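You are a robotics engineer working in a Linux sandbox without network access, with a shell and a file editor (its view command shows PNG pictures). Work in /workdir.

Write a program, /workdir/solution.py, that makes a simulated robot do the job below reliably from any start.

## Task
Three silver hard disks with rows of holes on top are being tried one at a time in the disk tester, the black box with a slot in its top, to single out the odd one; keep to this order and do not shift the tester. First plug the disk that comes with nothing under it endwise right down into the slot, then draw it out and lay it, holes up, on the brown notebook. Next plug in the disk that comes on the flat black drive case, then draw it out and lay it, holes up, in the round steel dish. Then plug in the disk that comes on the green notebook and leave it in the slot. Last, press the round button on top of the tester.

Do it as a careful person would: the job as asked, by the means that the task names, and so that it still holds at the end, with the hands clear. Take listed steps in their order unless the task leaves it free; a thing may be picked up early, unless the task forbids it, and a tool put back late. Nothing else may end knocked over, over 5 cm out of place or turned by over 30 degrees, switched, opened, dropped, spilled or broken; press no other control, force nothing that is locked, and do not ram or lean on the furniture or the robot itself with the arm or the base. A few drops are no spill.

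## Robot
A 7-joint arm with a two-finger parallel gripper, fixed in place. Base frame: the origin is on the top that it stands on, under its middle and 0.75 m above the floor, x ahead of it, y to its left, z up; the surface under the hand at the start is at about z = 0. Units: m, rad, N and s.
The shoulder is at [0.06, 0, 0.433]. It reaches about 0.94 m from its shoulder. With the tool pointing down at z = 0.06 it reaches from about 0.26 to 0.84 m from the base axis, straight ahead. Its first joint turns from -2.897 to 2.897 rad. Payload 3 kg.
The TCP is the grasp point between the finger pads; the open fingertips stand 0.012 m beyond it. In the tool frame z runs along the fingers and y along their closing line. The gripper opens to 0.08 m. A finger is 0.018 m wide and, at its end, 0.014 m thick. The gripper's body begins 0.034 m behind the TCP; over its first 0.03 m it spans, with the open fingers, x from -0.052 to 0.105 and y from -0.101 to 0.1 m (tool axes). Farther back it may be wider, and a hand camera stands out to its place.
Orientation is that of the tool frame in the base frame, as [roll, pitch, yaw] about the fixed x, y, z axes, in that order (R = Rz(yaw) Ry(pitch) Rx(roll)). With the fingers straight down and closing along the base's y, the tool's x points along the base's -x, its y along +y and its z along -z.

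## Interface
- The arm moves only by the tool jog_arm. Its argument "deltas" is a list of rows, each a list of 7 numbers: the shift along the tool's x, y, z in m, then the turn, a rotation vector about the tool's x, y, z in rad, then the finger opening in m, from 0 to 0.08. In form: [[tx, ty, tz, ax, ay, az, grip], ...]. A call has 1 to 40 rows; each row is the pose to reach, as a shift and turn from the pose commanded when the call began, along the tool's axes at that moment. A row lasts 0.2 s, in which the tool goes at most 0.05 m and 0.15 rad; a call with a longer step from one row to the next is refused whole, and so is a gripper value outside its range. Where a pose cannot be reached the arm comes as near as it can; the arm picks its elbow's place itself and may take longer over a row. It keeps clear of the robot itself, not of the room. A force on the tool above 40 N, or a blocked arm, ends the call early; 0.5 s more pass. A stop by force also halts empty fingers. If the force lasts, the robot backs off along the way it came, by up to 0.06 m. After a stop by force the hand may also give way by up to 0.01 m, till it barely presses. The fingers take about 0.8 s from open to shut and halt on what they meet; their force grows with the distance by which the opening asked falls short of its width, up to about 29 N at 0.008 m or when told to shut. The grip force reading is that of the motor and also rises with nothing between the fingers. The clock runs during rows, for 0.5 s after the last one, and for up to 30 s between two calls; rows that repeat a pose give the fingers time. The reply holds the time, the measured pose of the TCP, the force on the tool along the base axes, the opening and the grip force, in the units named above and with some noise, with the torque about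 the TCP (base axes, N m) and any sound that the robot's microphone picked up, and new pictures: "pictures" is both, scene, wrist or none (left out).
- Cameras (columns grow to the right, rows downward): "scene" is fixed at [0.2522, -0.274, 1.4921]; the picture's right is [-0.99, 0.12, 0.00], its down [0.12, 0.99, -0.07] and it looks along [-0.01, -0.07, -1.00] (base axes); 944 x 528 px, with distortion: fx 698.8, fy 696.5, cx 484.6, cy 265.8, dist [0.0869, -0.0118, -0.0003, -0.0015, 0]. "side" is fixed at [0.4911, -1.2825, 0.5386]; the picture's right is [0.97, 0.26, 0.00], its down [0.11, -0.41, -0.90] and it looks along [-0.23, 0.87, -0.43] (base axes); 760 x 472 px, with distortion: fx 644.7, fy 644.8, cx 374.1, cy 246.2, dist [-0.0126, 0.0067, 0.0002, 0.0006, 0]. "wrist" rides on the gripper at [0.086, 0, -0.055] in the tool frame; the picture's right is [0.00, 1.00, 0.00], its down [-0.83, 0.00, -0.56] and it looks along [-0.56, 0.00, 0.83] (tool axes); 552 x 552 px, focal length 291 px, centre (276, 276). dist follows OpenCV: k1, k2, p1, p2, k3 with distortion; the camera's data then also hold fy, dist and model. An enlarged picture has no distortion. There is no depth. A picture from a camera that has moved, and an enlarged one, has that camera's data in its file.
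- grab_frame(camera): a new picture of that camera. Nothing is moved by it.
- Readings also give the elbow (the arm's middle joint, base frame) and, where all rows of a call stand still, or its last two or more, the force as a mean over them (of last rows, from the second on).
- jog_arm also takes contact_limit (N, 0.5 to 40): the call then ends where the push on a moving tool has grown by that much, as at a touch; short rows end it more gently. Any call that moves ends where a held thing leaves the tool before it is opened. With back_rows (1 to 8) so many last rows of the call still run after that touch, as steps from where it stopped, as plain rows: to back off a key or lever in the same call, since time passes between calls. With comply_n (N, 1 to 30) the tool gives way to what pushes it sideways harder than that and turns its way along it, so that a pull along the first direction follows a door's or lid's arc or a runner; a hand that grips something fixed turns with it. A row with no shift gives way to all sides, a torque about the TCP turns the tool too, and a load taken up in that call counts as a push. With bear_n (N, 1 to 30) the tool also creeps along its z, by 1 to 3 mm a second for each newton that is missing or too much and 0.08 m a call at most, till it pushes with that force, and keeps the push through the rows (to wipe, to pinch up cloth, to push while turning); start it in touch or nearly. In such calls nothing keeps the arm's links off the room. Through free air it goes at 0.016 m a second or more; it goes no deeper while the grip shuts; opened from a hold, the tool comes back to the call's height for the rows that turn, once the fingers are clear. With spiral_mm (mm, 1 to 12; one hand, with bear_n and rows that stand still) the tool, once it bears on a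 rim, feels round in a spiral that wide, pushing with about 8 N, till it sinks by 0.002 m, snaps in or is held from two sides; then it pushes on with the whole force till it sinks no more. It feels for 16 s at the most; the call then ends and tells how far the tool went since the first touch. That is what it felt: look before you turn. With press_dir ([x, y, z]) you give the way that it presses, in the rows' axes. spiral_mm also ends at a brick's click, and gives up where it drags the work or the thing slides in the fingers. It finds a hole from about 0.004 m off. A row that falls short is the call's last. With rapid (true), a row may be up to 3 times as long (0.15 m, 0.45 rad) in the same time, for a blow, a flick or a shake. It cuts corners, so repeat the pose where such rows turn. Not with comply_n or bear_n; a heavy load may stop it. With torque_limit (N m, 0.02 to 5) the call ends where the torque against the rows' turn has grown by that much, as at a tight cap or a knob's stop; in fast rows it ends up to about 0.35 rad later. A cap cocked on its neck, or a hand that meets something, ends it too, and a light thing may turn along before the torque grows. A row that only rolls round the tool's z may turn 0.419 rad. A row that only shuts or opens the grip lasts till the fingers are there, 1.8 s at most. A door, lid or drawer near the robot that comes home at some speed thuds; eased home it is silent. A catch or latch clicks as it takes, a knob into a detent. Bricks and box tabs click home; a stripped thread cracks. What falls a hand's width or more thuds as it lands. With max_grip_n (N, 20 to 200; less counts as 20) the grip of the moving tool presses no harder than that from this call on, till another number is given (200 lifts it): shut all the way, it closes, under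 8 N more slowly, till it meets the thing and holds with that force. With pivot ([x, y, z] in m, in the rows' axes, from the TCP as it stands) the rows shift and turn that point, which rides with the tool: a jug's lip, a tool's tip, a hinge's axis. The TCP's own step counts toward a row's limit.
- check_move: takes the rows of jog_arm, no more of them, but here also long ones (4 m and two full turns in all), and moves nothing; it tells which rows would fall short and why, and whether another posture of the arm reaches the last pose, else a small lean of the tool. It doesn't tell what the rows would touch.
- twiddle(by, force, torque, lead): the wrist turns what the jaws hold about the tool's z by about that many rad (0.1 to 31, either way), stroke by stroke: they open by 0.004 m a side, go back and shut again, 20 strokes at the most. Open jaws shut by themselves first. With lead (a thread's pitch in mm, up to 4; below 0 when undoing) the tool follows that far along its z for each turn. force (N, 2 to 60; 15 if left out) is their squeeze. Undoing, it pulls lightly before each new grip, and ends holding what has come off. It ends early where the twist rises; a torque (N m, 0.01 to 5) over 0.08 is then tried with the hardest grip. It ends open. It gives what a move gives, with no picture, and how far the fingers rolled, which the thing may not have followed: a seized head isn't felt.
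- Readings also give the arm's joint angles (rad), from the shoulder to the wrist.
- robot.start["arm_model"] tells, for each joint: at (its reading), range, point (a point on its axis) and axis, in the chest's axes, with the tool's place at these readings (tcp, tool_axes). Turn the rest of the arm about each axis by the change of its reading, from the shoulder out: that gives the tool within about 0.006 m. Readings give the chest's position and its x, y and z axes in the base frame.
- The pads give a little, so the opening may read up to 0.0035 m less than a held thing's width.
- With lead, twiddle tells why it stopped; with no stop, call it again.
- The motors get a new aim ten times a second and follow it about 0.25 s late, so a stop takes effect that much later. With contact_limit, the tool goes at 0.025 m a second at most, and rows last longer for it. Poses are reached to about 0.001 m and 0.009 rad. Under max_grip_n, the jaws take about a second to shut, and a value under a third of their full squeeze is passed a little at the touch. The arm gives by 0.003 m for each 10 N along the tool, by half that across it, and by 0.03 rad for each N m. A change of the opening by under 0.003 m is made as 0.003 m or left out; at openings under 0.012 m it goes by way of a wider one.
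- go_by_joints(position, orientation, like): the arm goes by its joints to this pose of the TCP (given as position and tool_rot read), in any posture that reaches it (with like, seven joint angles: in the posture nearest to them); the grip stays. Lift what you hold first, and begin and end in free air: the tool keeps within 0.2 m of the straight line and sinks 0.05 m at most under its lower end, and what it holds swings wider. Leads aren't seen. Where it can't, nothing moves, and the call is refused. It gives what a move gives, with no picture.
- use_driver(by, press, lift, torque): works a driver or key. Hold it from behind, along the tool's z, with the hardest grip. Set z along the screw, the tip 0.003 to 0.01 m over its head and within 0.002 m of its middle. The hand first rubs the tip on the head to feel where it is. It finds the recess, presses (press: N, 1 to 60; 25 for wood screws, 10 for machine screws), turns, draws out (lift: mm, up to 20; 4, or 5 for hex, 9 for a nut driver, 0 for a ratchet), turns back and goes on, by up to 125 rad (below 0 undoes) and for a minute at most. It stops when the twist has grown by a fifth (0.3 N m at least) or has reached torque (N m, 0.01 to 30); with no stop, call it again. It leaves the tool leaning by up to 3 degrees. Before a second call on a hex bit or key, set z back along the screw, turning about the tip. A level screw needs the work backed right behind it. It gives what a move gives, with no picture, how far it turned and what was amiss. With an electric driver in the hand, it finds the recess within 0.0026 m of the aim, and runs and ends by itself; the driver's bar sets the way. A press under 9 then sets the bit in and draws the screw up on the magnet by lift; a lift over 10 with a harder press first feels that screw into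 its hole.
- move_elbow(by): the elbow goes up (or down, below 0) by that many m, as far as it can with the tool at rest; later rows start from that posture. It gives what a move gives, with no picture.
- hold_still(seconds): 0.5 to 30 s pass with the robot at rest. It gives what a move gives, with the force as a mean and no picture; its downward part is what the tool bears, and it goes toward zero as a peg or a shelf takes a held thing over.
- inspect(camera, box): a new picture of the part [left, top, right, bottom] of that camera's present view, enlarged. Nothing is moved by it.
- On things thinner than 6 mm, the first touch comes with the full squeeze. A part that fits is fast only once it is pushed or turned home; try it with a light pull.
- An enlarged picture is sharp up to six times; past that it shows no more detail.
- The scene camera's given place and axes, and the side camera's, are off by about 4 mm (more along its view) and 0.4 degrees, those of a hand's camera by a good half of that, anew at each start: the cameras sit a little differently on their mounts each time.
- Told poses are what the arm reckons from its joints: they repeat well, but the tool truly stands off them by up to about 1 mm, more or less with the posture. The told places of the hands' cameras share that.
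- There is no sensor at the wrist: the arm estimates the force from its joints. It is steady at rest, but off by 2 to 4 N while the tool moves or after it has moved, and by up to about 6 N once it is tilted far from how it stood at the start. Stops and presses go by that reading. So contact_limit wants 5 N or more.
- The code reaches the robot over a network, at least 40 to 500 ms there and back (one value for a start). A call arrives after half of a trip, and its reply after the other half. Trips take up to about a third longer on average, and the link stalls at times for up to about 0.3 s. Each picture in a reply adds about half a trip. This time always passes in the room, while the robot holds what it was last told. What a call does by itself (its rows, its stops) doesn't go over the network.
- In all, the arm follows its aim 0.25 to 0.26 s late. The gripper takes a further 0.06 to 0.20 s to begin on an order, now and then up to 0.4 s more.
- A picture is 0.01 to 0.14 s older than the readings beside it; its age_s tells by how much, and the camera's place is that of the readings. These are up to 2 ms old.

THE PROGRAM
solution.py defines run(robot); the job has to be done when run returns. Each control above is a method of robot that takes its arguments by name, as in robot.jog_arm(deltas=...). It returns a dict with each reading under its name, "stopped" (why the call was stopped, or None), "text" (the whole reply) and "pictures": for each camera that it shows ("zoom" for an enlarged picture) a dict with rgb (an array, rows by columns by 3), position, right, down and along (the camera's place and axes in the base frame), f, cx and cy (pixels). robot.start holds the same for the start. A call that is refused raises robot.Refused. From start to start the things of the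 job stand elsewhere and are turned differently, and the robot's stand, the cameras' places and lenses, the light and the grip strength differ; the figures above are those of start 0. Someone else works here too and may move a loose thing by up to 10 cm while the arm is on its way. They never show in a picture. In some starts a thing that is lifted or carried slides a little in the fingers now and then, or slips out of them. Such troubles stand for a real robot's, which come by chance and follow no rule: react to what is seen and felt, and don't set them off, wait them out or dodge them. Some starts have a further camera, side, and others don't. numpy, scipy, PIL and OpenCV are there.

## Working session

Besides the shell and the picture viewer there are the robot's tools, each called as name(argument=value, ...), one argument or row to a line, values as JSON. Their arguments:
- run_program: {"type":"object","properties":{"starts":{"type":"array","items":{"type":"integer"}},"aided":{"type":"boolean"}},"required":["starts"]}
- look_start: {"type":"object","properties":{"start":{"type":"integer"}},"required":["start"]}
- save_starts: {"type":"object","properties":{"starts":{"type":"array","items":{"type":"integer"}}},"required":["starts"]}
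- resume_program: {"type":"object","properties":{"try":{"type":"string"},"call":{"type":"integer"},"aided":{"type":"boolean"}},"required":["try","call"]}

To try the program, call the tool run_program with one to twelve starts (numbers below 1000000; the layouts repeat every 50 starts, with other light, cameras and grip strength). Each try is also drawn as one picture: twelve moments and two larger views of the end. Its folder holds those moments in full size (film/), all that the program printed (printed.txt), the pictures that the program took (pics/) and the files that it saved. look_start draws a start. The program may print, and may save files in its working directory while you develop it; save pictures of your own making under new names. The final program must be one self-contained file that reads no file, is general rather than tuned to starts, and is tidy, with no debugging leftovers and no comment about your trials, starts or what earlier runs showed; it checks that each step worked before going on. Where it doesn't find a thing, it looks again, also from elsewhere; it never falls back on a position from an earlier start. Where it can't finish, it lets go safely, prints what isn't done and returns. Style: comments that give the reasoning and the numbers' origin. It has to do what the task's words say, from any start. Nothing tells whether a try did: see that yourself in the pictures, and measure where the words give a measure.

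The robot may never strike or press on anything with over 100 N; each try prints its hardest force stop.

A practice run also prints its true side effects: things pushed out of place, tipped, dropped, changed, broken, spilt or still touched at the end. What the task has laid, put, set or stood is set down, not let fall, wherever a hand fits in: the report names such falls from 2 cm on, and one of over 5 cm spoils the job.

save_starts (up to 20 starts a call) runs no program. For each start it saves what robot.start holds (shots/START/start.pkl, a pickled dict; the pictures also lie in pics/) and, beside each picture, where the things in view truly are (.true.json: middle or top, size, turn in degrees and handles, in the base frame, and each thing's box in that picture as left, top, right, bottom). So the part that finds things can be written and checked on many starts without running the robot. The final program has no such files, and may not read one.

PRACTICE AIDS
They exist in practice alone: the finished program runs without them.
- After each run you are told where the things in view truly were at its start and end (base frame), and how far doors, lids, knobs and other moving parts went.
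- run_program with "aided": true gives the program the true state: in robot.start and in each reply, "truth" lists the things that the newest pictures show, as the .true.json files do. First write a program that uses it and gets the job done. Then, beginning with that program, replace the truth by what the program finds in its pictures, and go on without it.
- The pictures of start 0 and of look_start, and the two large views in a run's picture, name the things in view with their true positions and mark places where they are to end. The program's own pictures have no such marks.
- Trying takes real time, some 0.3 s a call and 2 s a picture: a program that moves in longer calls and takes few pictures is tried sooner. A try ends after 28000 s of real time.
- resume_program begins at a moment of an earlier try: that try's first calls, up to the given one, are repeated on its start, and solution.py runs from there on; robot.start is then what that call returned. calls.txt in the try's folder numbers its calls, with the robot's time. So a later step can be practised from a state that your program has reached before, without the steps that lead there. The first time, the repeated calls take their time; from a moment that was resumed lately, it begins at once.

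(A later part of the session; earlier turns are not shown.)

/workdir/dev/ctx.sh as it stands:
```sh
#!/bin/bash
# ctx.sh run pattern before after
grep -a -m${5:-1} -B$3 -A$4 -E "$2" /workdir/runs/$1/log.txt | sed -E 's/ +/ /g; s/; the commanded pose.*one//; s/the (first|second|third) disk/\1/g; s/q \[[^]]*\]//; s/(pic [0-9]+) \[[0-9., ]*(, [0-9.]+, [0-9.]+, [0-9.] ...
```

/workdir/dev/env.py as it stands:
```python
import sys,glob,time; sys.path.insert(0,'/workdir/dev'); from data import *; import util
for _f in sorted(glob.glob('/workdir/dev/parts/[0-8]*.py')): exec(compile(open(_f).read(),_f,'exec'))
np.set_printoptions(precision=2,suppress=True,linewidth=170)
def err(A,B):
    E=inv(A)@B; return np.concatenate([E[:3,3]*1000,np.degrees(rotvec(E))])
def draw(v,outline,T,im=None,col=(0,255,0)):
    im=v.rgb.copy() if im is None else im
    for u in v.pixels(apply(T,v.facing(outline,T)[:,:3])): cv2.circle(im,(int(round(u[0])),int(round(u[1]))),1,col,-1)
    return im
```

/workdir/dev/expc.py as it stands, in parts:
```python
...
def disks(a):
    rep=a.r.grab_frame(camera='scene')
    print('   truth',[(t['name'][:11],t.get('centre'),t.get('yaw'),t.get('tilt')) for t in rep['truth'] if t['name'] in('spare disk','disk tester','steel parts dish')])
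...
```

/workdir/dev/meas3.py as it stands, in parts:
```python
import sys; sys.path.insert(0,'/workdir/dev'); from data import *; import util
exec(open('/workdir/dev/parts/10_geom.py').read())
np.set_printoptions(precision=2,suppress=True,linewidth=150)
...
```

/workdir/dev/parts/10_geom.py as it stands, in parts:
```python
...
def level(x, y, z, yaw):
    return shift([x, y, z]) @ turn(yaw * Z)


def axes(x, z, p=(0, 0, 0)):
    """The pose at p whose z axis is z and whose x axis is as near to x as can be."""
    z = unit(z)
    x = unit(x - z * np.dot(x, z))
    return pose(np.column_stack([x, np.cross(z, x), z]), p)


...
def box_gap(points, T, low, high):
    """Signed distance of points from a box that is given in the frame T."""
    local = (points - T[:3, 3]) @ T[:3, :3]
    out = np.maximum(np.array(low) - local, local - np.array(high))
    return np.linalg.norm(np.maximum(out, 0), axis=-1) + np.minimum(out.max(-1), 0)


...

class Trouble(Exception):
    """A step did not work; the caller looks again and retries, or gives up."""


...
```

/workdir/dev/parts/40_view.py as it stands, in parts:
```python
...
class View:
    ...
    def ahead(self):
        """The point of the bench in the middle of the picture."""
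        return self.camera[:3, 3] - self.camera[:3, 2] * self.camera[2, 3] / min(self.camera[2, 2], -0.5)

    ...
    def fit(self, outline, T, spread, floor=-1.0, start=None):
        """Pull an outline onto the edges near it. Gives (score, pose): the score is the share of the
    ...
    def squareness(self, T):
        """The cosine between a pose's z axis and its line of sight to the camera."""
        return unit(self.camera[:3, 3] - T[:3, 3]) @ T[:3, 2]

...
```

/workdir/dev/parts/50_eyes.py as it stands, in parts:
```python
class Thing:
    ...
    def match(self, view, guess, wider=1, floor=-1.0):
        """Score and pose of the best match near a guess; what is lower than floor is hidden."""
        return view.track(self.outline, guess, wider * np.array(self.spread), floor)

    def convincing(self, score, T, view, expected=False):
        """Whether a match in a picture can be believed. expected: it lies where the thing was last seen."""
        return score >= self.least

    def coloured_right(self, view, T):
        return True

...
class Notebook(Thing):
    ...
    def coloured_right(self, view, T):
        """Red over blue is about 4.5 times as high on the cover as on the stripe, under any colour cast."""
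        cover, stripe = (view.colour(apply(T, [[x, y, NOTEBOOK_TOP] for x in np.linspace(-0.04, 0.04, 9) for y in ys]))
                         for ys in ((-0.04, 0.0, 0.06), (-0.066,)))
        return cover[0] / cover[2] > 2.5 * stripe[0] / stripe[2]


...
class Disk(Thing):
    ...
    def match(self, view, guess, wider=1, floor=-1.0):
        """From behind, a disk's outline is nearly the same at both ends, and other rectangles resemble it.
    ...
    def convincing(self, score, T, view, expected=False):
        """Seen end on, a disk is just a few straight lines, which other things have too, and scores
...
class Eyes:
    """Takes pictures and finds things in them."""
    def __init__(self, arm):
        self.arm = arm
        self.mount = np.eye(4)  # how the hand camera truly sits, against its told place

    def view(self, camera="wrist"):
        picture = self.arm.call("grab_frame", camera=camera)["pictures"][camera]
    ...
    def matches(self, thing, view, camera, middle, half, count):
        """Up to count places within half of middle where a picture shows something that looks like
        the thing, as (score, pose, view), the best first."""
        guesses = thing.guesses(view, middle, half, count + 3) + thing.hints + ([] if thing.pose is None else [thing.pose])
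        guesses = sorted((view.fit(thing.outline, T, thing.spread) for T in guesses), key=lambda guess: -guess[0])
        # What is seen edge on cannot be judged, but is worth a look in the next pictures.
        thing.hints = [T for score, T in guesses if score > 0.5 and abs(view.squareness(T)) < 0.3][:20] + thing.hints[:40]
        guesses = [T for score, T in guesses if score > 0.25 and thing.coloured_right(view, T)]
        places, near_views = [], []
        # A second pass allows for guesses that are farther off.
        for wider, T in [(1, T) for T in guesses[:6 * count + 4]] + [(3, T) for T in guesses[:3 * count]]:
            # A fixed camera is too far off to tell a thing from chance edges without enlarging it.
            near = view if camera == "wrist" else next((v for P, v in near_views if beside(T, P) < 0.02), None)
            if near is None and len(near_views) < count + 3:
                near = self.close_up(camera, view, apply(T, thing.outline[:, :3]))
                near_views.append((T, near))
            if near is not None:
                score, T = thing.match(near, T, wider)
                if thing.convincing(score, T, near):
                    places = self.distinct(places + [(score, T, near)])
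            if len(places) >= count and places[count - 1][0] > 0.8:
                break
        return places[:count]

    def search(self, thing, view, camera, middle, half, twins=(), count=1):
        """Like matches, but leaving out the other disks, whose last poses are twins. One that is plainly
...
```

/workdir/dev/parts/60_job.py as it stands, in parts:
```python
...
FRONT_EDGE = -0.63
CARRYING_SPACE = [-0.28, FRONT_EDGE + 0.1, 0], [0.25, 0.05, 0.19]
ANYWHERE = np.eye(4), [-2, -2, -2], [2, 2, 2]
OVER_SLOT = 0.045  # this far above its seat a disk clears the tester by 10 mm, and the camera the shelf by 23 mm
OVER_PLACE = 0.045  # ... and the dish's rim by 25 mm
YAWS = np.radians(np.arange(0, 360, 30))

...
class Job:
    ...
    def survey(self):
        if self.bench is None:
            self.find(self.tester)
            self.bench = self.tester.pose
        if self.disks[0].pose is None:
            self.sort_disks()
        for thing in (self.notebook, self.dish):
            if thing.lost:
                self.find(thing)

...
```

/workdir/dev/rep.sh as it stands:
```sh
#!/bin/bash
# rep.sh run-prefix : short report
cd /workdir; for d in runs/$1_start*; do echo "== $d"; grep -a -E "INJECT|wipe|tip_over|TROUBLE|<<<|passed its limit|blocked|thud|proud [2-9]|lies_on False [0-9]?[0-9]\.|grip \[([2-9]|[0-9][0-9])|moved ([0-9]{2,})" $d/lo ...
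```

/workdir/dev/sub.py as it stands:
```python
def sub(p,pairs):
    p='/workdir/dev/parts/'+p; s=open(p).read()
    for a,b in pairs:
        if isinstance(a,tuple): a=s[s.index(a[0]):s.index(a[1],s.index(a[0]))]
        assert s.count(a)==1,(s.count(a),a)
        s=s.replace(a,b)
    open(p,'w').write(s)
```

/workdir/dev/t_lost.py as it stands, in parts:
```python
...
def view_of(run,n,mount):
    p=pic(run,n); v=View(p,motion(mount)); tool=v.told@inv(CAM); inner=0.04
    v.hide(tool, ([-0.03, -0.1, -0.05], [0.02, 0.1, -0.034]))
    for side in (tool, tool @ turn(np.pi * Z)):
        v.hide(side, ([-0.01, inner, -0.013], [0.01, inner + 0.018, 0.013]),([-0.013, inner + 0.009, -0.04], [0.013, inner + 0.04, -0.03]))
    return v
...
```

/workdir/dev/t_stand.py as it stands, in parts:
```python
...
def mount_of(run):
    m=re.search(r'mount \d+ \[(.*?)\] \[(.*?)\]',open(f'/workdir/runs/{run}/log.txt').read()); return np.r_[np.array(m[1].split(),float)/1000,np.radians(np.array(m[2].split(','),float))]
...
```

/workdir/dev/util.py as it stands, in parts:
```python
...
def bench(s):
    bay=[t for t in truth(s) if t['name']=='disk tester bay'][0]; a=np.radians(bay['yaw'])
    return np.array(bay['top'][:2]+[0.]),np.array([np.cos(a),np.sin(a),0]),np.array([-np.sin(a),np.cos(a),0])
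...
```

```bash
cd /workdir; dev/rep.sh 041 150 30; grep -a -l '"hard disk"' shots/*/pics/*.true.json shots/*/*.json 2>/dev/null | head
```

```text
== runs/041_start23
[ 19 18] sight first pic 14 0.94 moved 10.8 at [ -99.6 -489.7 13. ] err [-0.3 -2. 2. ] tilt 0.0/0
== runs/041_start25
[ 13 10] sight first pic 11 0.76 moved 8.9 at [ -99.9 -488.8 17.5] err [2.2 2.6 5.5] tilt 0.0/0 <<<
[ 16 14] sight first pic 12 0.79 moved 2.3 at [-102. -488.3 17.4] err [0. 3.1 5.4] tilt 0.0/0 <<<
[ 20 20] sight first pic 13 0.79 moved 3.6 at [-104.1 -486.3 15.2] err [-2. 5.1 3.2] tilt 0.0/0 <<<
[ 23 24] sight first pic 14 0.83 moved 7.5 at [ -97.1 -488.8 15. ] err [5. 2.6 3. ] tilt 0.0/0 <<<
[ 26 29] sight first pic 15 0.78 moved 3.5 at [ -98.8 -490.6 17.3] err [3.3 0.8 5.3] tilt 0.0/0 <<<
[ 30 36] sight the tester pic 16 0.85 moved 11.7 at [ -4.5 -10.5 0. ] err [ 0.5 0.4 -2. ]
[ 91 125] look pic 32 0.84 in hand [-1.2 0.3 4.1] [ 0.4 -0.1 -0.2] err [ 0.5 -0.8 -4.8] tilt 90.1/90 <<<
[ 93 128] look pic 33 0.83 in hand [-0.8 0.8 3.8] [ 0.4 -0.1 -0.2] err [ 0.7 -0.4 -4.6] tilt 90.0/90 <<<
== runs/041_start28
[ 27 31] sight first pic 15 moved 79.4 at [-122.8 -556.1 9.3] err [ 1.5 -1.6 0. ] tilt 0.0/0
== runs/041_start29
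[ 54 72] TROUBLE in travel : the disk slipped out of the fingers pic 24 scores []
[ 57 76] sight first pic 25 moved 294.2 at [-163.8 -189.7 12.2] err [-0.3 0.6 0.2] tilt 0.0/0
[ 57 76] grip [12]
[ 68 95] TROUBLE in pick : something is in the way of the fingers at first pic 28 scores []
[ 70 98] grip [10]
[158 224] TROUBLE in travel : the disk slipped out of the fingers pic 51 scores []
[161 228] sight first pic 52 moved 267.6 at [ -66.1 -357.1 3.1] err [0.4 1.8 1.1] tilt 180.0/180
[161 228] grip [2]
[369 532] TROUBLE in travel : the disk slipped out of the fingers pic 104 scores []
[371 534] TROUBLE in sight : third is not where it was pic 105 scores []
[379 554] tip_over third
[386 570] grip [24]
[407 604] grip [2]
== runs/041_start58
== runs/041_start65
[ 13 8] sight first pic 11 0.96 moved 14.7 at [ -85.6 -478. 16.1] err [0.4 1.8 4.4] tilt 0.0/0
[ 29 31] sight the tester pic 16 0.88 moved 13.0 at [12.8 2. 0.2] err [ 0.4 0. -1.5]
[ 46 54] TROUBLE in travel : the disk slipped out of the fingers pic 20 scores []
[ 49 58] TROUBLE in sight : first is not where it was pic 21 scores []
[102 144] search first wrist pic 48 [0.68, 0.69, 0.67, 0.65, 0.55, 0.53, 0.49, 0.44, 0.45, 0.47, 0.45, 0.67, 0.72, 0.67] -> [(0.68, [94.0, 563.0, 16.0
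[107 167] search first wrist pic 49 [0.0, 0.68, 0.68, 0.68, 0.39, 0.45, 0.45, 0.45, 0.38, 0.45, 0.38, 0.68, 0.68, 0.68] -> [(0.68, [94.0, 567.0, 13.0]
[107 167] sight first pic 49 moved 6.0 at [-783.9 -66.3 14.3] err [-228.9 533.4 -34.4] tilt 2.9/90 <<<
[109 172] search first wrist pic 50 [0.0, 0.67, 0.67, 0.48, 0.0, 0.41, 0.55, 0.38, 0.4, 0.36, 0.45, 0.67, 0.67, 0.45] -> [(0.67, [94.0, 566.0, 13.0], 
[109 172] sight first pic 50 moved 0.3 at [-783.8 -66.2 14.3] err [-228.8 533.3 -34.4] tilt 2.8/90 <<<
[113 178] search first wrist pic 51 [0.0, 0.69, 0.69, 0.46, 0.41, 0.0, 0.46, 0.41, 0.4, 0.55, 0.47, 0.69, 0.69, 0.36] -> [(0.69, [94.0, 567.0, 13.0], 
[113 178] sight first pic 51 moved 1.3 at [-783.8 -65.7 14.5] err [-228.6 533.7 -34.2] tilt 3.0/90 <<<
[113 178] TROUBLE in pick : something is in the way of the fingers at first pic 51 scores []
[115 183] grip [12]
[120 191] sight first pic 52 moved 1.5 at [-783.8 -66. 14.2] err [-228.7 533.5 -34.6] tilt 3.0/90 <<<
[122 195] TROUBLE in sight : first is not where it was pic 53 scores []
[125 201] TROUBLE in sight : first is not where it was pic 54 scores []
[130 211] search first wrist pic 55 [0.0, 0.67, 0.67, 0.67, 0.49, 0.61, 0.47, 0.4, 0.39, 0.38, 0.61, 0.67, 0.67, 0.67] -> [(0.67, [95.0, 566.0, 13.0],
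[130 211] grip [12]
[134 222] sight first pic 56 moved 1.5 at [-783.9 -66.1 14.4] err [-228.8 533.5 -34.4] tilt 3.0/90 <<<
[136 226] sight first pic 57 moved 0.5 at [-783.7 -65.8 14.2] err [-228.5 533.5 -34.5] tilt 3.1/90 <<<
[140 232] sight first pic 58 moved 2.9 at [-783.5 -65.1 14.8] err [-228. 533.8 -33.9] tilt 4.0/90 <<<
[140 232] TROUBLE in pick : something is in the way of the fingers at first pic 58 scores []
[142 238] grip [13]
[144 240] TROUBLE in sight : first is not where it was pic 59 scores []
[147 245] TROUBLE in sight : first is not where it was pic 60 scores []
[152 255] search first wrist pic 61 [0.67, 0.67, 0.67, 0.49, 0.39, 0.38, 0.38, 0.39, 0.41, 0.4, 0.44, 0.67, 0.67, 0.67] -> [(0.67, [94.0, 567.0, 13.0]
[152 255] grip [13]
[156 266] TROUBLE in sight : first is not where it was pic 62 scores []
[159 270] TROUBLE in sight : first is not where it was pic 63 scores []
[164 281] search first wrist pic 64 [0.68, 0.67, 0.67, 0.48, 0.39, 0.38, 0.38, 0.35, 0.4, 0.37, 0.34, 0.68, 0.67, 0.68] -> [(0.68, [95.0, 567.0, 13.0]
```

View /workdir/runs/041_start65/film.png

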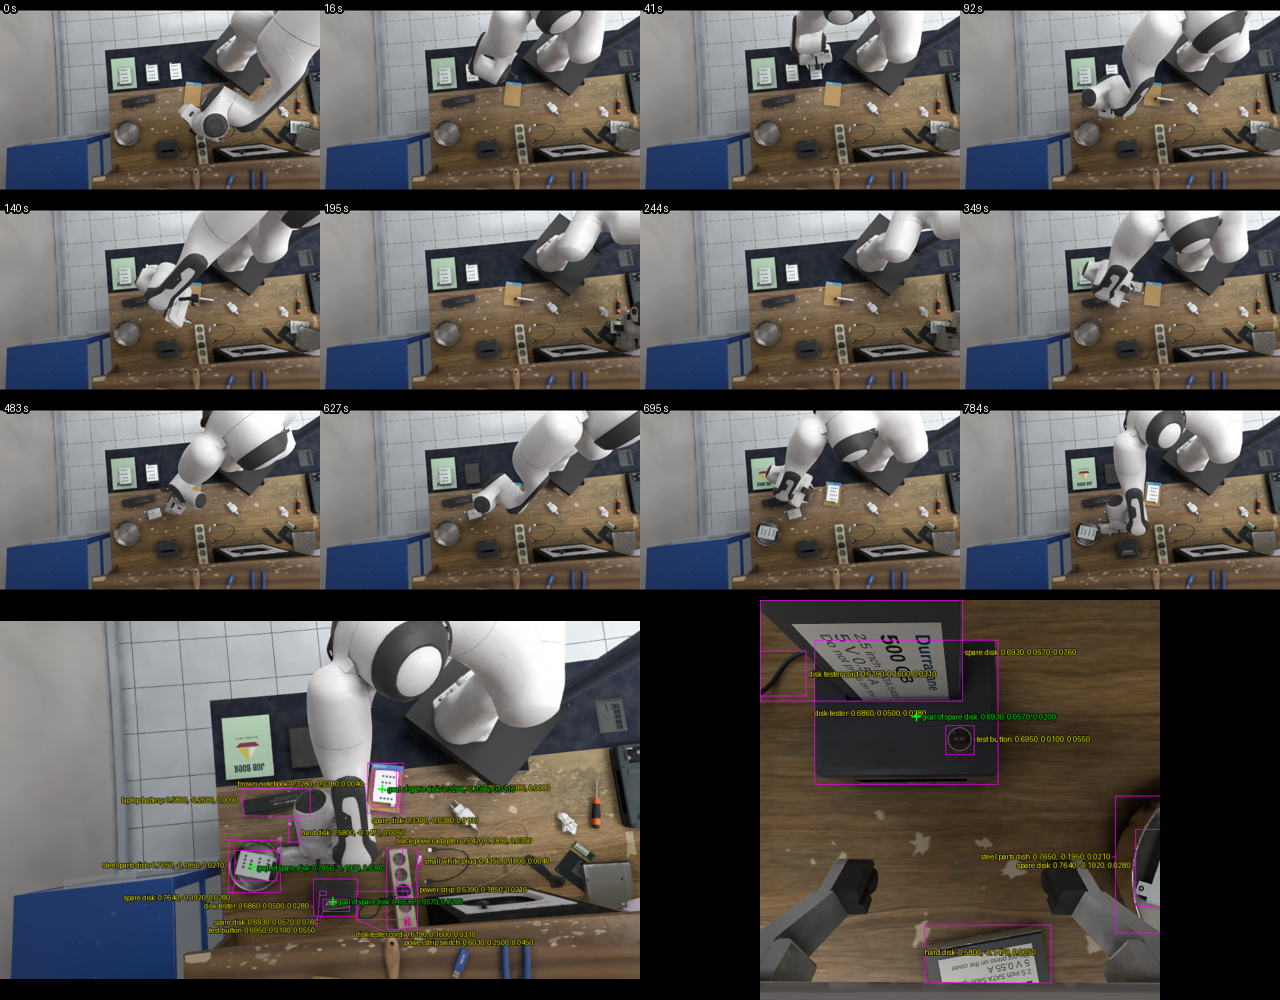

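```bash
cd /workdir; W=170 dev/ctx.sh 041_start65 "TROUBLE in travel" 4 52
```

```text
[ 37 40] sight first pic 19 0.98 moved 0.1 at [ -98.8 -480.8 11.5] err [0.1 0.9 0. ] tilt 0.0/0
[ 40 43] look pic 20 0.99 in hand [-0.4 -0.8 0.8] [-0.6 0.2 0.1] err [-0.6 0.1 -0.4] tilt 0.2/0
[ 40 43] put_aside
[ 46 54] >> go_by_joints the held thing left the tool []
[ 46 54] TROUBLE in travel : the disk slipped out of the fingers pic 20 scores []
[ 46 54] recover
[ 49 58] search first wrist pic 21 [.., 0.35, 0.45, 0.34] []
[ 49 58] TROUBLE in sight : first is not where it was pic 21 scores []
[ 49 58] find first
[ 53 70] travel [ -28.7 -309.7 167.7]  gap 147 
[ 54 70] search first wrist pic 22 [.., 0.47, 0.39, 0.8] []
[ 56 78] travel [ 43.9 -418.5 143.5]  gap 96 
[ 57 78] search first wrist pic 23 [.., 0.74, 0.71, 0.64] []
[ 62 93] travel [ 17.8 -263. 180.5]  gap 149 
[ 63 93] search first wrist pic 24 [.., 0.5, 0.44, 0.52] []
[ 69 110] travel [-112.6 -264. 180.2]  gap 117 
[ 70 110] search first wrist pic 25 [.., 0.68, 0.58, 0.58] []
[ 75 125] travel [ -13.1 -452.2 143.4]  gap 96 
[ 76 125] search first wrist pic 26 [.., 0.59, 0.58, 0.77] []
[ 83 125] search first scene pic 33 [.., 0.52, 0.48, 0.53] []
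[ 87 144] travel [-480.5 -203.3 361.3]  gap 85 
[ 94 144] search first scene pic 40 [.., 0.45, 0.44, 0.47] []
[101 144] search first side pic 47 [.., 0.36, 0.52, 0.32] []
[102 144] search first wrist pic 48 [.., 0.67, 0.72, 0.67] [(0.68, [94.0, 563.0, 16.0], 'err [-228.5 530. -30.7] tilt 2.4/90 <<<')]
[102 144] plug first
[102 144] pick first
[102 144] grip [0]
[106 167] travel [-805.7 -64. 92.7]  gap 4 
[107 167] search first wrist pic 49 [.., 0.68, 0.68, 0.68] [(0.68, [94.0, 567.0, 13.0], 'err [-228.9 533.4 -34.4] tilt 2.9/90 <<<')]
[107 167] sight first pic 49 moved 6.0 at [-783.9 -66.3 14.3] err [-228.9 533.4 -34.4] tilt 2.9/90 <<<
[109 172] search first wrist pic 50 [.., 0.67, 0.67, 0.45] [(0.67, [94.0, 566.0, 13.0], 'err [-228.8 533.3 -34.4] tilt 2.8/90 <<<')]
[109 172] sight first pic 50 moved 0.3 at [-783.8 -66.2 14.3] err [-228.8 533.3 -34.4] tilt 2.8/90 <<<
[112 178] lower True left 21.8 F 2.6
[113 178] search first wrist pic 51 [.., 0.69, 0.69, 0.36] [(0.69, [94.0, 567.0, 13.0], 'err [-228.6 533.7 -34.2] tilt 3.0/90 <<<')]
[113 178] sight first pic 51 moved 1.3 at [-783.8 -65.7 14.5] err [-228.6 533.7 -34.2] tilt 3.0/90 <<<
[113 178] TROUBLE in pick : something is in the way of the fingers at first pic 51 scores []
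[113 178] recover
[115 183] plug first
[115 183] pick first
[115 183] grip [12]
[119 191] travel [-758. -67. 91.4]  gap 31 
[120 191] search first wrist pic 52 [.., 0.62, 0.62, 0.6] []
[120 191] sight first pic 52 moved 1.5 at [-783.8 -66. 14.2] err [-228.7 533.5 -34.6] tilt 3.0/90 <<<
[122 195] search first wrist pic 53 [.., 0.6, 0.6, 0.43] []
[122 195] TROUBLE in sight : first is not where it was pic 53 scores []
[122 195] recover
[125 201] search first wrist pic 54 [.., 0.63, 0.62, 0.62] []
[125 201] TROUBLE in sight : first is not where it was pic 54 scores []
[125 201] find first
[129 211] travel [-809.3 -72.7 168.1]  gap 29 
[130 211] search first wrist pic 55 [.., 0.67, 0.67, 0.67] [(0.67, [95.0, 566.0, 13.0], 'err [-228.3 533.1 -34.4] tilt 3.4/90 <<<')]
[130 211] plug first
[130 211] pick first
[130 211] grip [12]
[133 222] travel [-757.8 -66.5 90.6]  gap 29 
[134 222] search first wrist pic 56 [.., 0.61, 0.61, 0.4] []
[134 222] sight first pic 56 moved 1.5 at [-783.9 -66.1 14.4] err [-228.8 533.5 -34.4] tilt 3.0/90 <<<
```

```bash
cd /workdir; cat dev/pics.py dev/t_lost.py dev/t_stand.py dev/lostset.py; python3 dev/pics.py 3 041_start65:21,22,23,24,25,26
```

```text
import sys; sys.path.insert(0,'/workdir/dev'); from data import *
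import json
def files(run): return [f for f in sorted(glob.glob(f'/workdir/runs/{run}/pics/*.png')) if not f.split('/')[-1].startswith('000')]
def pic(run,n):
    f=files(run)[n-1]; p=json.load(open(f[:-4]+'.json')); p['rgb']=cv2.imread(f)[...,::-1].copy(); p['file']=f; return p
if __name__=='__main__':
    ims=[]
    for a in sys.argv[2:]:
        r,ns=a.split(':')
        for n in ns.split(','):
            im=cv2.resize(pic(r,int(n))['rgb'],(420,420),interpolation=cv2.INTER_AREA); cv2.putText(im,f'{r[-7:]}:{n}',(3,14),0,.5,(255,255,0)); ims.append(im)
    sheet(ims,int(sys.argv[1]))
exec(open('/workdir/dev/env.py').read()); from pics import pic, files; from lostset import cases
CAM=axes(Y,[-0.56,0,0.83],[0.086,0,-0.055])
def view_of(run,n,mount):
    p=pic(run,n); v=View(p,motion(mount)); tool=v.told@inv(CAM); inner=0.04
    v.hide(tool, ([-0.03, -0.1, -0.05], [0.02, 0.1, -0.034]))
    for side in (tool, tool @ turn(np.pi * Z)):
        v.hide(side, ([-0.01, inner, -0.013], [0.01, inner + 0.018, 0.013]),([-0.013, inner + 0.009, -0.04], [0.013, inner + 0.04, -0.03]))
    return v
if __name__=='__main__':
    E=Eyes(None); d=Disk('d'); C=[c for c in cases() if c['tilt']>60 and c['tilt']<120 and c['ok'] and len(c['pics'])>1]
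    C+=[dict(run='037_start15',mount=np.r_[-.0025,.0014,.0048,np.radians([-.25,.17,.06])],pics=[(n,0) for n in ns],pos=np.array(p)) for ns,p in (([100,101,102,103,104,107,108],[.35,.01,.05]),([113,114,115],[.47,-.23,.036]))]
    for c in C[int(sys.argv[1])::int(sys.argv[2])]:
        d=Disk('d')
        for n,s in c['pics'][:6]:
            v=view_of(c['run'],n,c['mount']); t0=time.time(); F=E.search(d,v,'wrist',v.ahead(),0.3,[],3)
            px=v.pixels(c['pos']); inview=(0<px).all() and (px<552).all()
            print(c['run'],n,'*' if s else ' ','in' if inview else '--',[(round(float(s),2),round(np.linalg.norm(T[:3,3]-c['pos'])*1000),round(float(np.degrees(np.arccos(T[2,2]))))) for s,T,_ in F],f'{time.time()-t0:.0f}s',flush=True)
import sys; A=sys.argv; __name__='m'; exec(open('/workdir/dev/t_lost.py').read()); import re
def mount_of(run):
    m=re.search(r'mount \d+ \[(.*?)\] \[(.*?)\]',open(f'/workdir/runs/{run}/log.txt').read()); return np.r_[np.array(m[1].split(),float)/1000,np.radians(np.array(m[2].split(','),float))]
def stands():
    for f in sorted(glob.glob('/workdir/runs/03[2-9]_start*/log.txt')+glob.glob('/workdir/runs/04*/log.txt')):
        L=open(f,errors='replace').read().splitlines(); run=f.split('/')[-2]
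        for i,l in enumerate(L):
            if 'grip [1]' in l and 'travel' in L[i+1] and 'look pic' in L[i-2] and 'lower True' in L[i-3] and 'mount' in ''.join(L[:40]):
                m=re.search(r'pic (\d+)',L[i+2])
                if m: yield run,int(m[1])
if __name__=='m' and len(A)>1:
    d=Disk('d'); last=None; R=np.random.default_rng(0)
    for run,n in list(stands())[int(A[1])::int(A[2])]:
        v=view_of(run,n,mount_of(run)); P=d.settled(raised(v.told@inv(CAM),-0.07)@inv(END_GRIP)); s,T=d.match(v,P)
        off=[d.match(v,shift([*R.normal(0,0.004,2),0])@T) for _ in range(4)]
        junk=[d.match(v,shift(0.07*k*P[:3,0]+0.03*P[:3,2])@P) for k in (-1,1)]
        print(run[:3]+run[9:],n,f'{s:.2f} sq {v.squareness(T):.2f}',err(P,T)[:3].round(1),'off',[round(apart(T,U)[0]*1000) for _,U in off],'junk',[(round(float(s),2),round(float(v.squareness(U)),2)) for s,U in junk],flush=True)
import re,glob,pickle,numpy as np
def cases():
    out=[]
    for f in sorted(glob.glob('/workdir/runs/0[2-9]*/log.txt')):
        run=f.split('/')[-2]; L=open(f,errors='replace').read().splitlines(); mount=None; cur=None
        for l in L:
            m=re.search(r'mount \d+ \[(.*?)\] \[(.*?)\]',l)
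            if m: mount=np.r_[np.array(m[1].split(),float)/1000,np.radians(np.array(m[2].split(','),float))]
            if re.search(r'INJECT|left the tool|slipped',l): cur=[]
            m=re.search(r'search the (\w+) disk (\w+) pic (\d+) .* -> \[(.*)\]$',l)
            if m and cur is not None:
                if m[2]=='wrist': cur.append((int(m[3]),bool(m[4])))
                if m[4]:
                    k=re.search(r"\[([-\d., ]+)\], 'err \[(.*?)\] tilt ([\d.]+)/(\d+)",m[4])
                    if k and mount is not None:
                        e=np.array(k[2].split(),float); ok=np.abs(e).max()<12 and abs(float(k[3])-int(k[4]))<12
                        out.append(dict(run=run,mount=mount,pics=cur,pos=np.array(k[1].split(','),float)/1000,tilt=int(k[4]),ok=ok))
                    cur=None
            elif re.search(r'\] +(pick|plug|lay) ',l): cur=None
    return out
if __name__=='__main__':
    for c in cases(): print(c['run'],c['tilt'],c['ok'],(c['pos']*1000).round(),''.join(f" {n}{'*' if s else ''}" for n,s in c['pics']))
```

View /tmp/m.png

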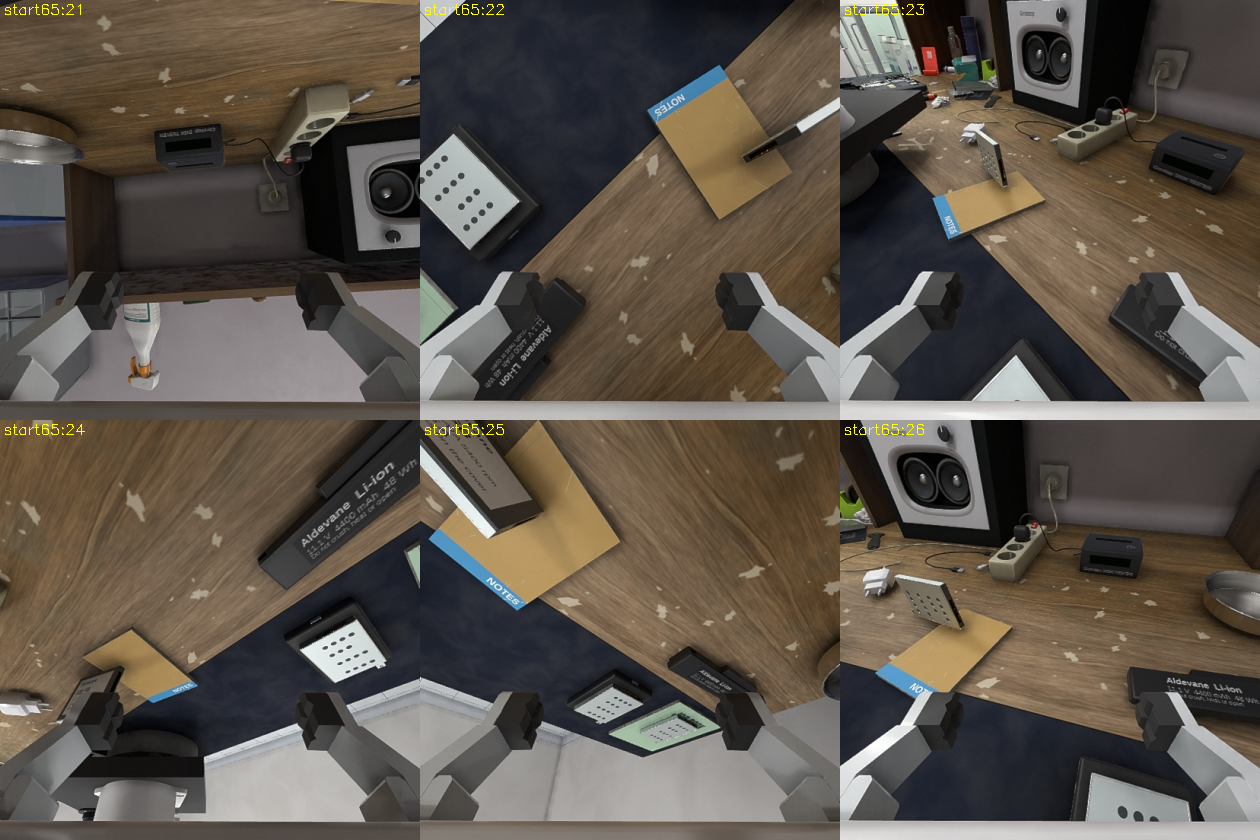

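```bash
cd /workdir; cat > /tmp/d1.py <<'E'
import sys; sys.argv=sys.argv[:1]; exec(open('/workdir/dev/t_stand.py').read().split("def stands")[0])
run='041_start65'; m=mount_of(run); o,ex,ey=util.bench(15); B=axes(ex,Z,o)
tw=[B@level(.05,-.48,.026,0),B@level(.22,-.48,.017,0)]
E=Eyes(None); d=Disk('d')
for n in (22,23,24,25,26):
    v=view_of(run,n,m); t=time.time()
    M=d.match
    def mm(view,g,w=1,floor=-1):
        s,T=Disk.match(d,view,g,w,floor)
        if s>0.55: print('    ',n,round(s,2),(T[:3,3]*1000).round(),'tilt',round(np.degrees(np.arccos(T[2,2]))),'sq',round(view.squareness(T),2),d.convincing(s,T,view))
        return s,T
    d.match=mm
    F=E.search(d,v,'wrist',v.ahead(),0.3,tw,1); print(n,[(round(s,2),(T[:3,3]*1000).round()) for s,T,_ in F],len(d.hints),f'{time.time()-t:.0f}s')
E
OMP_NUM_THREADS=1 python3 /tmp/d1.py 2>&1 | uniq | head -70
```

```text
     22 0.81 [351.  -3.  27.] tilt 89 sq -0.02 False
22 [] 1 5s
     23 0.74 [576. 148.  53.] tilt 90 sq 0.0 False
     23 0.73 [598. 217.  66.] tilt 90 sq 0.01 False
     23 0.72 [556.  99.  66.] tilt 86 sq 0.02 False
     23 0.7 [609. 244.  53.] tilt 91 sq 0.01 False
     23 0.68 [617. 242.  56.] tilt 90 sq -0.03 False
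     23 0.68 [588. 183.  63.] tilt 90 sq -0.01 False
     23 0.66 [598. 214.  53.] tilt 90 sq -0.02 False
     23 0.66 [579. 155.  67.] tilt 90 sq -0.02 False
     23 0.66 [607. 214.  69.] tilt 90 sq 0.03 False
     23 0.65 [569. 125.  69.] tilt 90 sq -0.02 False
     23 0.74 [587. 181.  44.] tilt 91 sq -0.0 False
     23 0.62 [599. 182.  61.] tilt 88 sq 0.01 False
     23 0.71 [477.  88.  68.] tilt 87 sq 0.02 False
     23 0.61 [588. 151.  65.] tilt 90 sq -0.06 False
     23 0.61 [578. 121.  71.] tilt 90 sq -0.05 False
     23 0.6 [607. 212.  53.] tilt 90 sq 0.02 False
     23 0.59 [599. 181.  57.] tilt 89 sq -0.05 False
     23 0.6 [438. 210.  30.] tilt 16 sq 0.08 False
     23 0.56 [585. 145.  52.] tilt 90 sq -0.01 False
     23 0.74 [576. 150.  52.] tilt 90 sq 0.01 False
     23 0.73 [598. 217.  65.] tilt 90 sq 0.02 False
     23 0.73 [550. 108.  66.] tilt 77 sq 0.06 False
     23 0.68 [610. 239.  53.] tilt 94 sq -0.01 False
     23 0.68 [617. 242.  59.] tilt 90 sq -0.01 False
     23 0.74 [593. 199.  84.] tilt 91 sq -0.0 False
     23 0.71 [592. 198.  42.] tilt 90 sq 0.0 False
     23 0.71 [575. 148.  55.] tilt 90 sq 0.0 False
     23 0.64 [608. 213.  75.] tilt 91 sq 0.03 False
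23 [] 20 4s
     24 0.65 [ 437. -279.   50.] tilt 179 sq -0.62 False
     24 0.58 [ 359. -357.   60.] tilt 166 sq -0.2 False
     24 0.67 [ 437. -275.   45.] tilt 178 sq -0.65 False
     24 0.64 [ 439. -277.   51.] tilt 179 sq -0.6 False
     24 0.58 [ 358. -357.   60.] tilt 165 sq -0.2 False
     24 0.58 [ 359. -358.   60.] tilt 166 sq -0.2 False
24 [] 22 5s
     25 0.68 [ 508. -436.   16.] tilt 1 sq 0.4 True
     25 0.68 [ 509. -439.   15.] tilt 1 sq 0.4 True
     25 0.65 [ 506. -421.   23.] tilt 1 sq 0.38 False
     25 0.59 [ 269. -432.    5.] tilt 164 sq -0.17 False
     25 0.59 [ 213. -208.   59.] tilt 165 sq -0.19 False
     25 0.57 [ 511. -446.   12.] tilt 1 sq 0.41 False
     25 0.68 [ 508. -434.   17.] tilt 1 sq 0.39 True
     25 0.67 [ 507. -430.   19.] tilt 0 sq 0.39 True
     25 0.59 [ 269. -430.    6.] tilt 164 sq -0.17 False
     25 0.58 [ 213. -209.   59.] tilt 165 sq -0.19 False
25 [] 25 5s
     26 0.72 [322. 230.  72.] tilt 92 sq -0.01 False
     26 0.62 [564. 199.  52.] tilt 91 sq -0.0 False
     26 0.62 [543. 136.  67.] tilt 94 sq 0.04 False
     26 0.61 [553. 170.  66.] tilt 92 sq -0.01 False
     26 0.6 [578. 227.  50.] tilt 91 sq -0.01 False
     26 0.72 [448.  90.  68.] tilt 87 sq 0.02 False
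     26 0.63 [539. 140.  73.] tilt 92 sq -0.01 False
     26 0.58 [323. 231.  70.] tilt 90 sq -0.0 False
     26 0.77 [568. 198.  53.] tilt 86 sq 0.02 False
     26 0.76 [556. 168.  61.] tilt 84 sq 0.03 False
     26 0.76 [582. 224.  47.] tilt 84 sq 0.03 False
     26 0.56 [637. 167.   3.] tilt 164 sq -0.12 False
     26 0.6 [693.  19.  -1.] tilt 22 sq 0.08 False
     26 0.72 [321. 228.  78.] tilt 94 sq -0.03 False
     26 0.63 [563. 197.  55.] tilt 90 sq -0.0 False
     26 0.66 [539. 135.  74.] tilt 99 sq 0.01 False
     26 0.61 [553. 165.  69.] tilt 95 sq -0.02 False
     26 0.6 [579. 226.  50.] tilt 93 sq -0.02 False
     26 0.59 [455.  85.  75.] tilt 95 sq -0.03 False
     26 0.58 [535. 135.  74.] tilt 90 sq -0.0 False
     26 0.58 [314. 231.  75.] tilt 90 sq -0.01 False
```

```bash
cd /workdir; W=170 dev/ctx.sh 041_start65 "arm was stopped" 22 30 | cut -c1-150; python3 dev/pics.py 3 041_start65:48,49,55
```

```text
[155 266] travel [-783.9 -61.4 89.5]  gap 21 
[156 266] search first wrist pic 62 [.., 0.65, 0.57, 0.57] []
[156 266] TROUBLE in sight : first is not where it was pic 62 scores []
[156 266] recover
[159 270] search first wrist pic 63 [.., 0.63, 0.62, 0.63] []
[159 270] TROUBLE in sight : first is not where it was pic 63 scores []
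[159 270] find first
[163 281] travel [-809. -72.2 167.9]  gap 31 
[164 281] search first wrist pic 64 [.., 0.68, 0.67, 0.68] [(0.68, [95.0, 567.0, 13.0], 'err [-228.2 533.5 -34.3] tilt 2.9/90 <<<')]
[164 281] plug first
[164 281] pick first
[164 281] grip [8]
[165 289] travel [-753.4 -67.5 91.3]  gap 20 
[166 289] search first wrist pic 65 [.., 0.67, 0.67, 0.49] [(0.67, [94.0, 567.0, 13.0], 'err [-228.4 533.9 -34.6] tilt 2.4/90 <<<')]
[166 289] sight first pic 65 moved 1.3 at [-783.9 -65.6 14.1] err [-228.4 533.9 -34.6] tilt 2.4/90 <<<
[168 294] search first wrist pic 66 [.., 0.68, 0.47, 0.44] [(0.68, [94.0, 567.0, 13.0], 'err [-228.6 533.6 -34.4] tilt 2.4/90 <<<')]
[168 294] sight first pic 66 moved 0.5 at [-783.8 -65.9 14.2] err [-228.6 533.6 -34.4] tilt 2.4/90 <<<
[170 301] lower False left -0.2 F 1.0
[171 301] sight first pic 67 0.73 moved 0.8 at [-784.1 -65.3 14.1] err [-228.3 534.3 -34.6] tilt 2.3/90 <<<
[174 304] look pic 68 0.92 in hand [-54.9 -0.1 -10.7] [ 0.2 26.8 -0. ] err [-228.7 533.4 15.6] tilt 2.7/90 <<<
[174 304] put_aside
[178 314] >> go_by_joints the force on the tool passed its limit at 40 N (the readings are from after the stop) []
[178 314] TROUBLE in travel : the arm was stopped on its way pic 68 scores []
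[178 314] recover
[178 314] put_aside
[181 319] >> jog_arm stopped in row 2: the force on the tool passed its limit at 42 N (the readings are from after the stop) []
[181 319] TROUBLE in travel : the arm was stopped on its way pic 68 scores []
[183 321] lower True left 85.1 F 4.8
[186 324] search first wrist pic 69 [.., 0.75, 0.61, 0.72] [(0.93, [417.0, -137.0, 16.0], 'err [62.8 11.9 5.6] tilt 7.1/180 <<<')]
[186 324] sight first pic 69 moved 78.2 at [ -56.6 -333. 17.7] err [62.8 11.9 5.6] tilt 7.1/180 <<<
[186 324] plug first
[186 324] pick first
[186 324] grip [0]
[187 331] travel [ -50.1 -306.8 90. ]  gap 80 
[188 331] sight first pic 70 0.95 moved 1.6 at [ -56.4 -333.3 18.5] err [62.7 11.6 6.4] tilt 7.7/180 <<<
[190 332] sight first pic 71 0.98 moved 0.6 at [ -56.1 -333.3 18.1] err [62.9 11.4 6. ] tilt 7.7/180 <<<
[192 335] lower False left 0.9 F 0.7
[193 335] sight first pic 72 0.96 moved 0.7 at [ -56.1 -333.1 18.1] err [63.1 11.5 6. ] tilt 7.3/180 <<<
[196 339] look pic 73 0.96 in hand [0.1 0.7 0.7] [ 0.4 -0.2 -0.2] err [62.4 11.4 46.4] tilt 7.6/180 <<<
[196 339] put_aside
[201 349] travel [ -39.6 -325. 143.6]  gap 72 carry Ymin -325 Xmax -40 zmax 173
[201 349] set_down
[202 349] look pic 74 0.96 in hand [-0.2 0.3 1.4] [ 0.4 0.2 -0.1] err [ 73.3 14.7 115.4] tilt 89.8/180 <<<
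[203 352] lower False left 0.5 F -1.2
[204 354] lower True left 8.4 F 1.0
[205 354] look pic 75 0.95 in hand [-0.2 -0.2 1.7] [ 0.6 -0.5 0.1] err [73.9 14.8 51.3] tilt 90.5/180 <<<
[206 356] pick first
[206 356] grip [1]
[211 364] travel [ -52.9 -317.1 152.2]  gap 106 
[212 364] sight first pic 76 0.69 moved 1.7 at [ -45.2 -322.9 52.5] err [73.1 13.4 51. ] tilt 90.0/180 <<<
[214 366] sight first pic 77 0.80 moved 0.4 at [ -44.9 -322.9 52.5] err [73.4 13.2 51. ] tilt 90.0/180 <<<
[216 369] lower False left 0.1 F 1.3
[217 369] sight first pic 78 0.87 moved 0.3 at [ -45.2 -322.7 52.5] err [73.3 13.5 51. ] tilt 90.0/180 <<<
```

View /tmp/m.png

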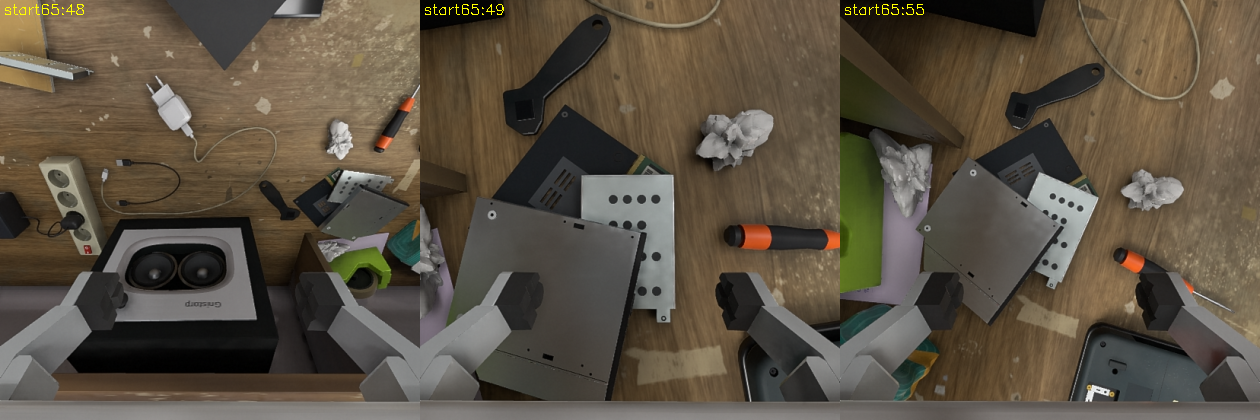

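```bash
cd /workdir/dev; cat > /tmp/e2.py <<'E'
from sub import sub
sub('50_eyes.py',[
('''        self.mount = np.eye(4)  # how the hand camera truly sits, against its told place
''','''        self.mount = np.eye(4)  # how the hand camera truly sits, against its told place
        self.area = ANYWHERE  # the box in which the things of the job can be
'''),
(('''        guesses = thing.guesses(view, middle, half, count + 3)''','''        places, near_views = [], []'''),
'''        guesses = thing.guesses(view, middle, half, count + 3) + thing.hints + ([] if thing.pose is None else [thing.pose])
        guesses = [view.fit(thing.outline, T, thing.spread) for T in guesses if box_gap(T[:3, 3], *self.area) < 0]
        guesses.sort(key=lambda guess: -guess[0])
        # What is seen edge on cannot be judged, but is worth a look in the next pictures.
        thing.hints = [T for score, T in guesses if score > 0.5 and abs(view.squareness(T)) < 0.3][:20] + thing.hints[:40]
        guesses = [T for score, T in guesses if score > 0.25 and thing.coloured_right(view, T) and thing.convincing(1, T, view)]
''')])
sub('60_job.py',[
('''ANYWHERE = np.eye(4), [-2, -2, -2], [2, 2, 2]
''','''# The part of the bench that the job takes place on. Farther left lies scrap, with a disk of the same make in it.
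WORK_AREA = [-0.55, FRONT_EDGE - 0.05, -0.05], [0.42, 0.3, 0.2]
'''),
('''            self.bench = self.tester.pose
        if self.disks[0]''','''            self.bench, self.eyes.area = self.tester.pose, (self.tester.pose, *WORK_AREA)
        if self.disks[0]''')])
sub('10_geom.py',[('''class Trouble(Exception):''','''ANYWHERE = np.eye(4), [-2, -2, -2], [2, 2, 2]


class Trouble(Exception):''')])
E
cat sub.py; PYTHONPATH=. python3 /tmp/e2.py; grep -n -A10 "guesses = thing.guesses" parts/50_eyes.py; sed -i 's/^E=Eyes(None)/E=Eyes(None); E.area=(B,*WORK_AREA)/' /tmp/d1.py;  OMP_NUM_THREADS=1 python3 /tmp/d1.py 2>&1 | uniq | head -70
```

```text
def sub(p,pairs):
    p='/workdir/dev/parts/'+p; s=open(p).read()
    for a,b in pairs:
        if isinstance(a,tuple): a=s[s.index(a[0]):s.index(a[1],s.index(a[0]))]
        assert s.count(a)==1,(s.count(a),a)
        s=s.replace(a,b)
    open(p,'w').write(s)
144:        guesses = thing.guesses(view, middle, half, count + 3) + thing.hints + ([] if thing.pose is None else [thing.pose])
145-        guesses = [view.fit(thing.outline, T, thing.spread) for T in guesses if box_gap(T[:3, 3], *self.area) < 0]
146-        guesses.sort(key=lambda guess: -guess[0])
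147-        # What is seen edge on cannot be judged, but is worth a look in the next pictures.
148-        thing.hints = [T for score, T in guesses if score > 0.5 and abs(view.squareness(T)) < 0.3][:20] + thing.hints[:40]
149-        guesses = [T for score, T in guesses if score > 0.25 and thing.coloured_right(view, T) and thing.convincing(1, T, view)]
150-        places, near_views = [], []
151-        # A second pass allows for guesses that are farther off.
152-        for wider, T in [(1, T) for T in guesses[:6 * count + 4]] + [(3, T) for T in guesses[:3 * count]]:
153-            # A fixed camera is too far off to tell a thing from chance edges without enlarging it.
154-            near = view if camera == "wrist" else next((v for P, v in near_views if beside(T, P) < 0.02), None)
22 [] 1 5s
     23 0.6 [438. 210.  30.] tilt 16 sq 0.08 False
     23 0.66 [419. 186.  50.] tilt 27 sq -0.08 False
23 [] 20 6s
     24 0.65 [ 437. -279.   50.] tilt 179 sq -0.62 False
     24 0.64 [ 439. -277.   51.] tilt 179 sq -0.6 False
     24 0.56 [300. -52.  18.] tilt 142 sq 0.05 False
24 [] 22 6s
     25 0.68 [ 508. -436.   16.] tilt 1 sq 0.4 True
     25 0.68 [ 509. -439.   15.] tilt 1 sq 0.4 True
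     25 0.65 [ 506. -421.   23.] tilt 1 sq 0.38 False
     25 0.57 [ 511. -446.   12.] tilt 1 sq 0.41 False
     25 0.68 [ 508. -434.   17.] tilt 1 sq 0.39 True
     25 0.67 [ 507. -430.   19.] tilt 0 sq 0.39 True
     25 0.65 [ 512. -455.   29.] tilt 25 sq -0.06 False
25 [] 25 6s
     26 0.56 [637. 167.   3.] tilt 164 sq -0.12 False
     26 0.6 [693.  19.  -1.] tilt 22 sq 0.08 False
     26 0.56 [518. 167.  28.] tilt 165 sq -0.17 False
     26 0.65 [314. 200. -14.] tilt 149 sq -0.13 False
26 [] 36 7s
```

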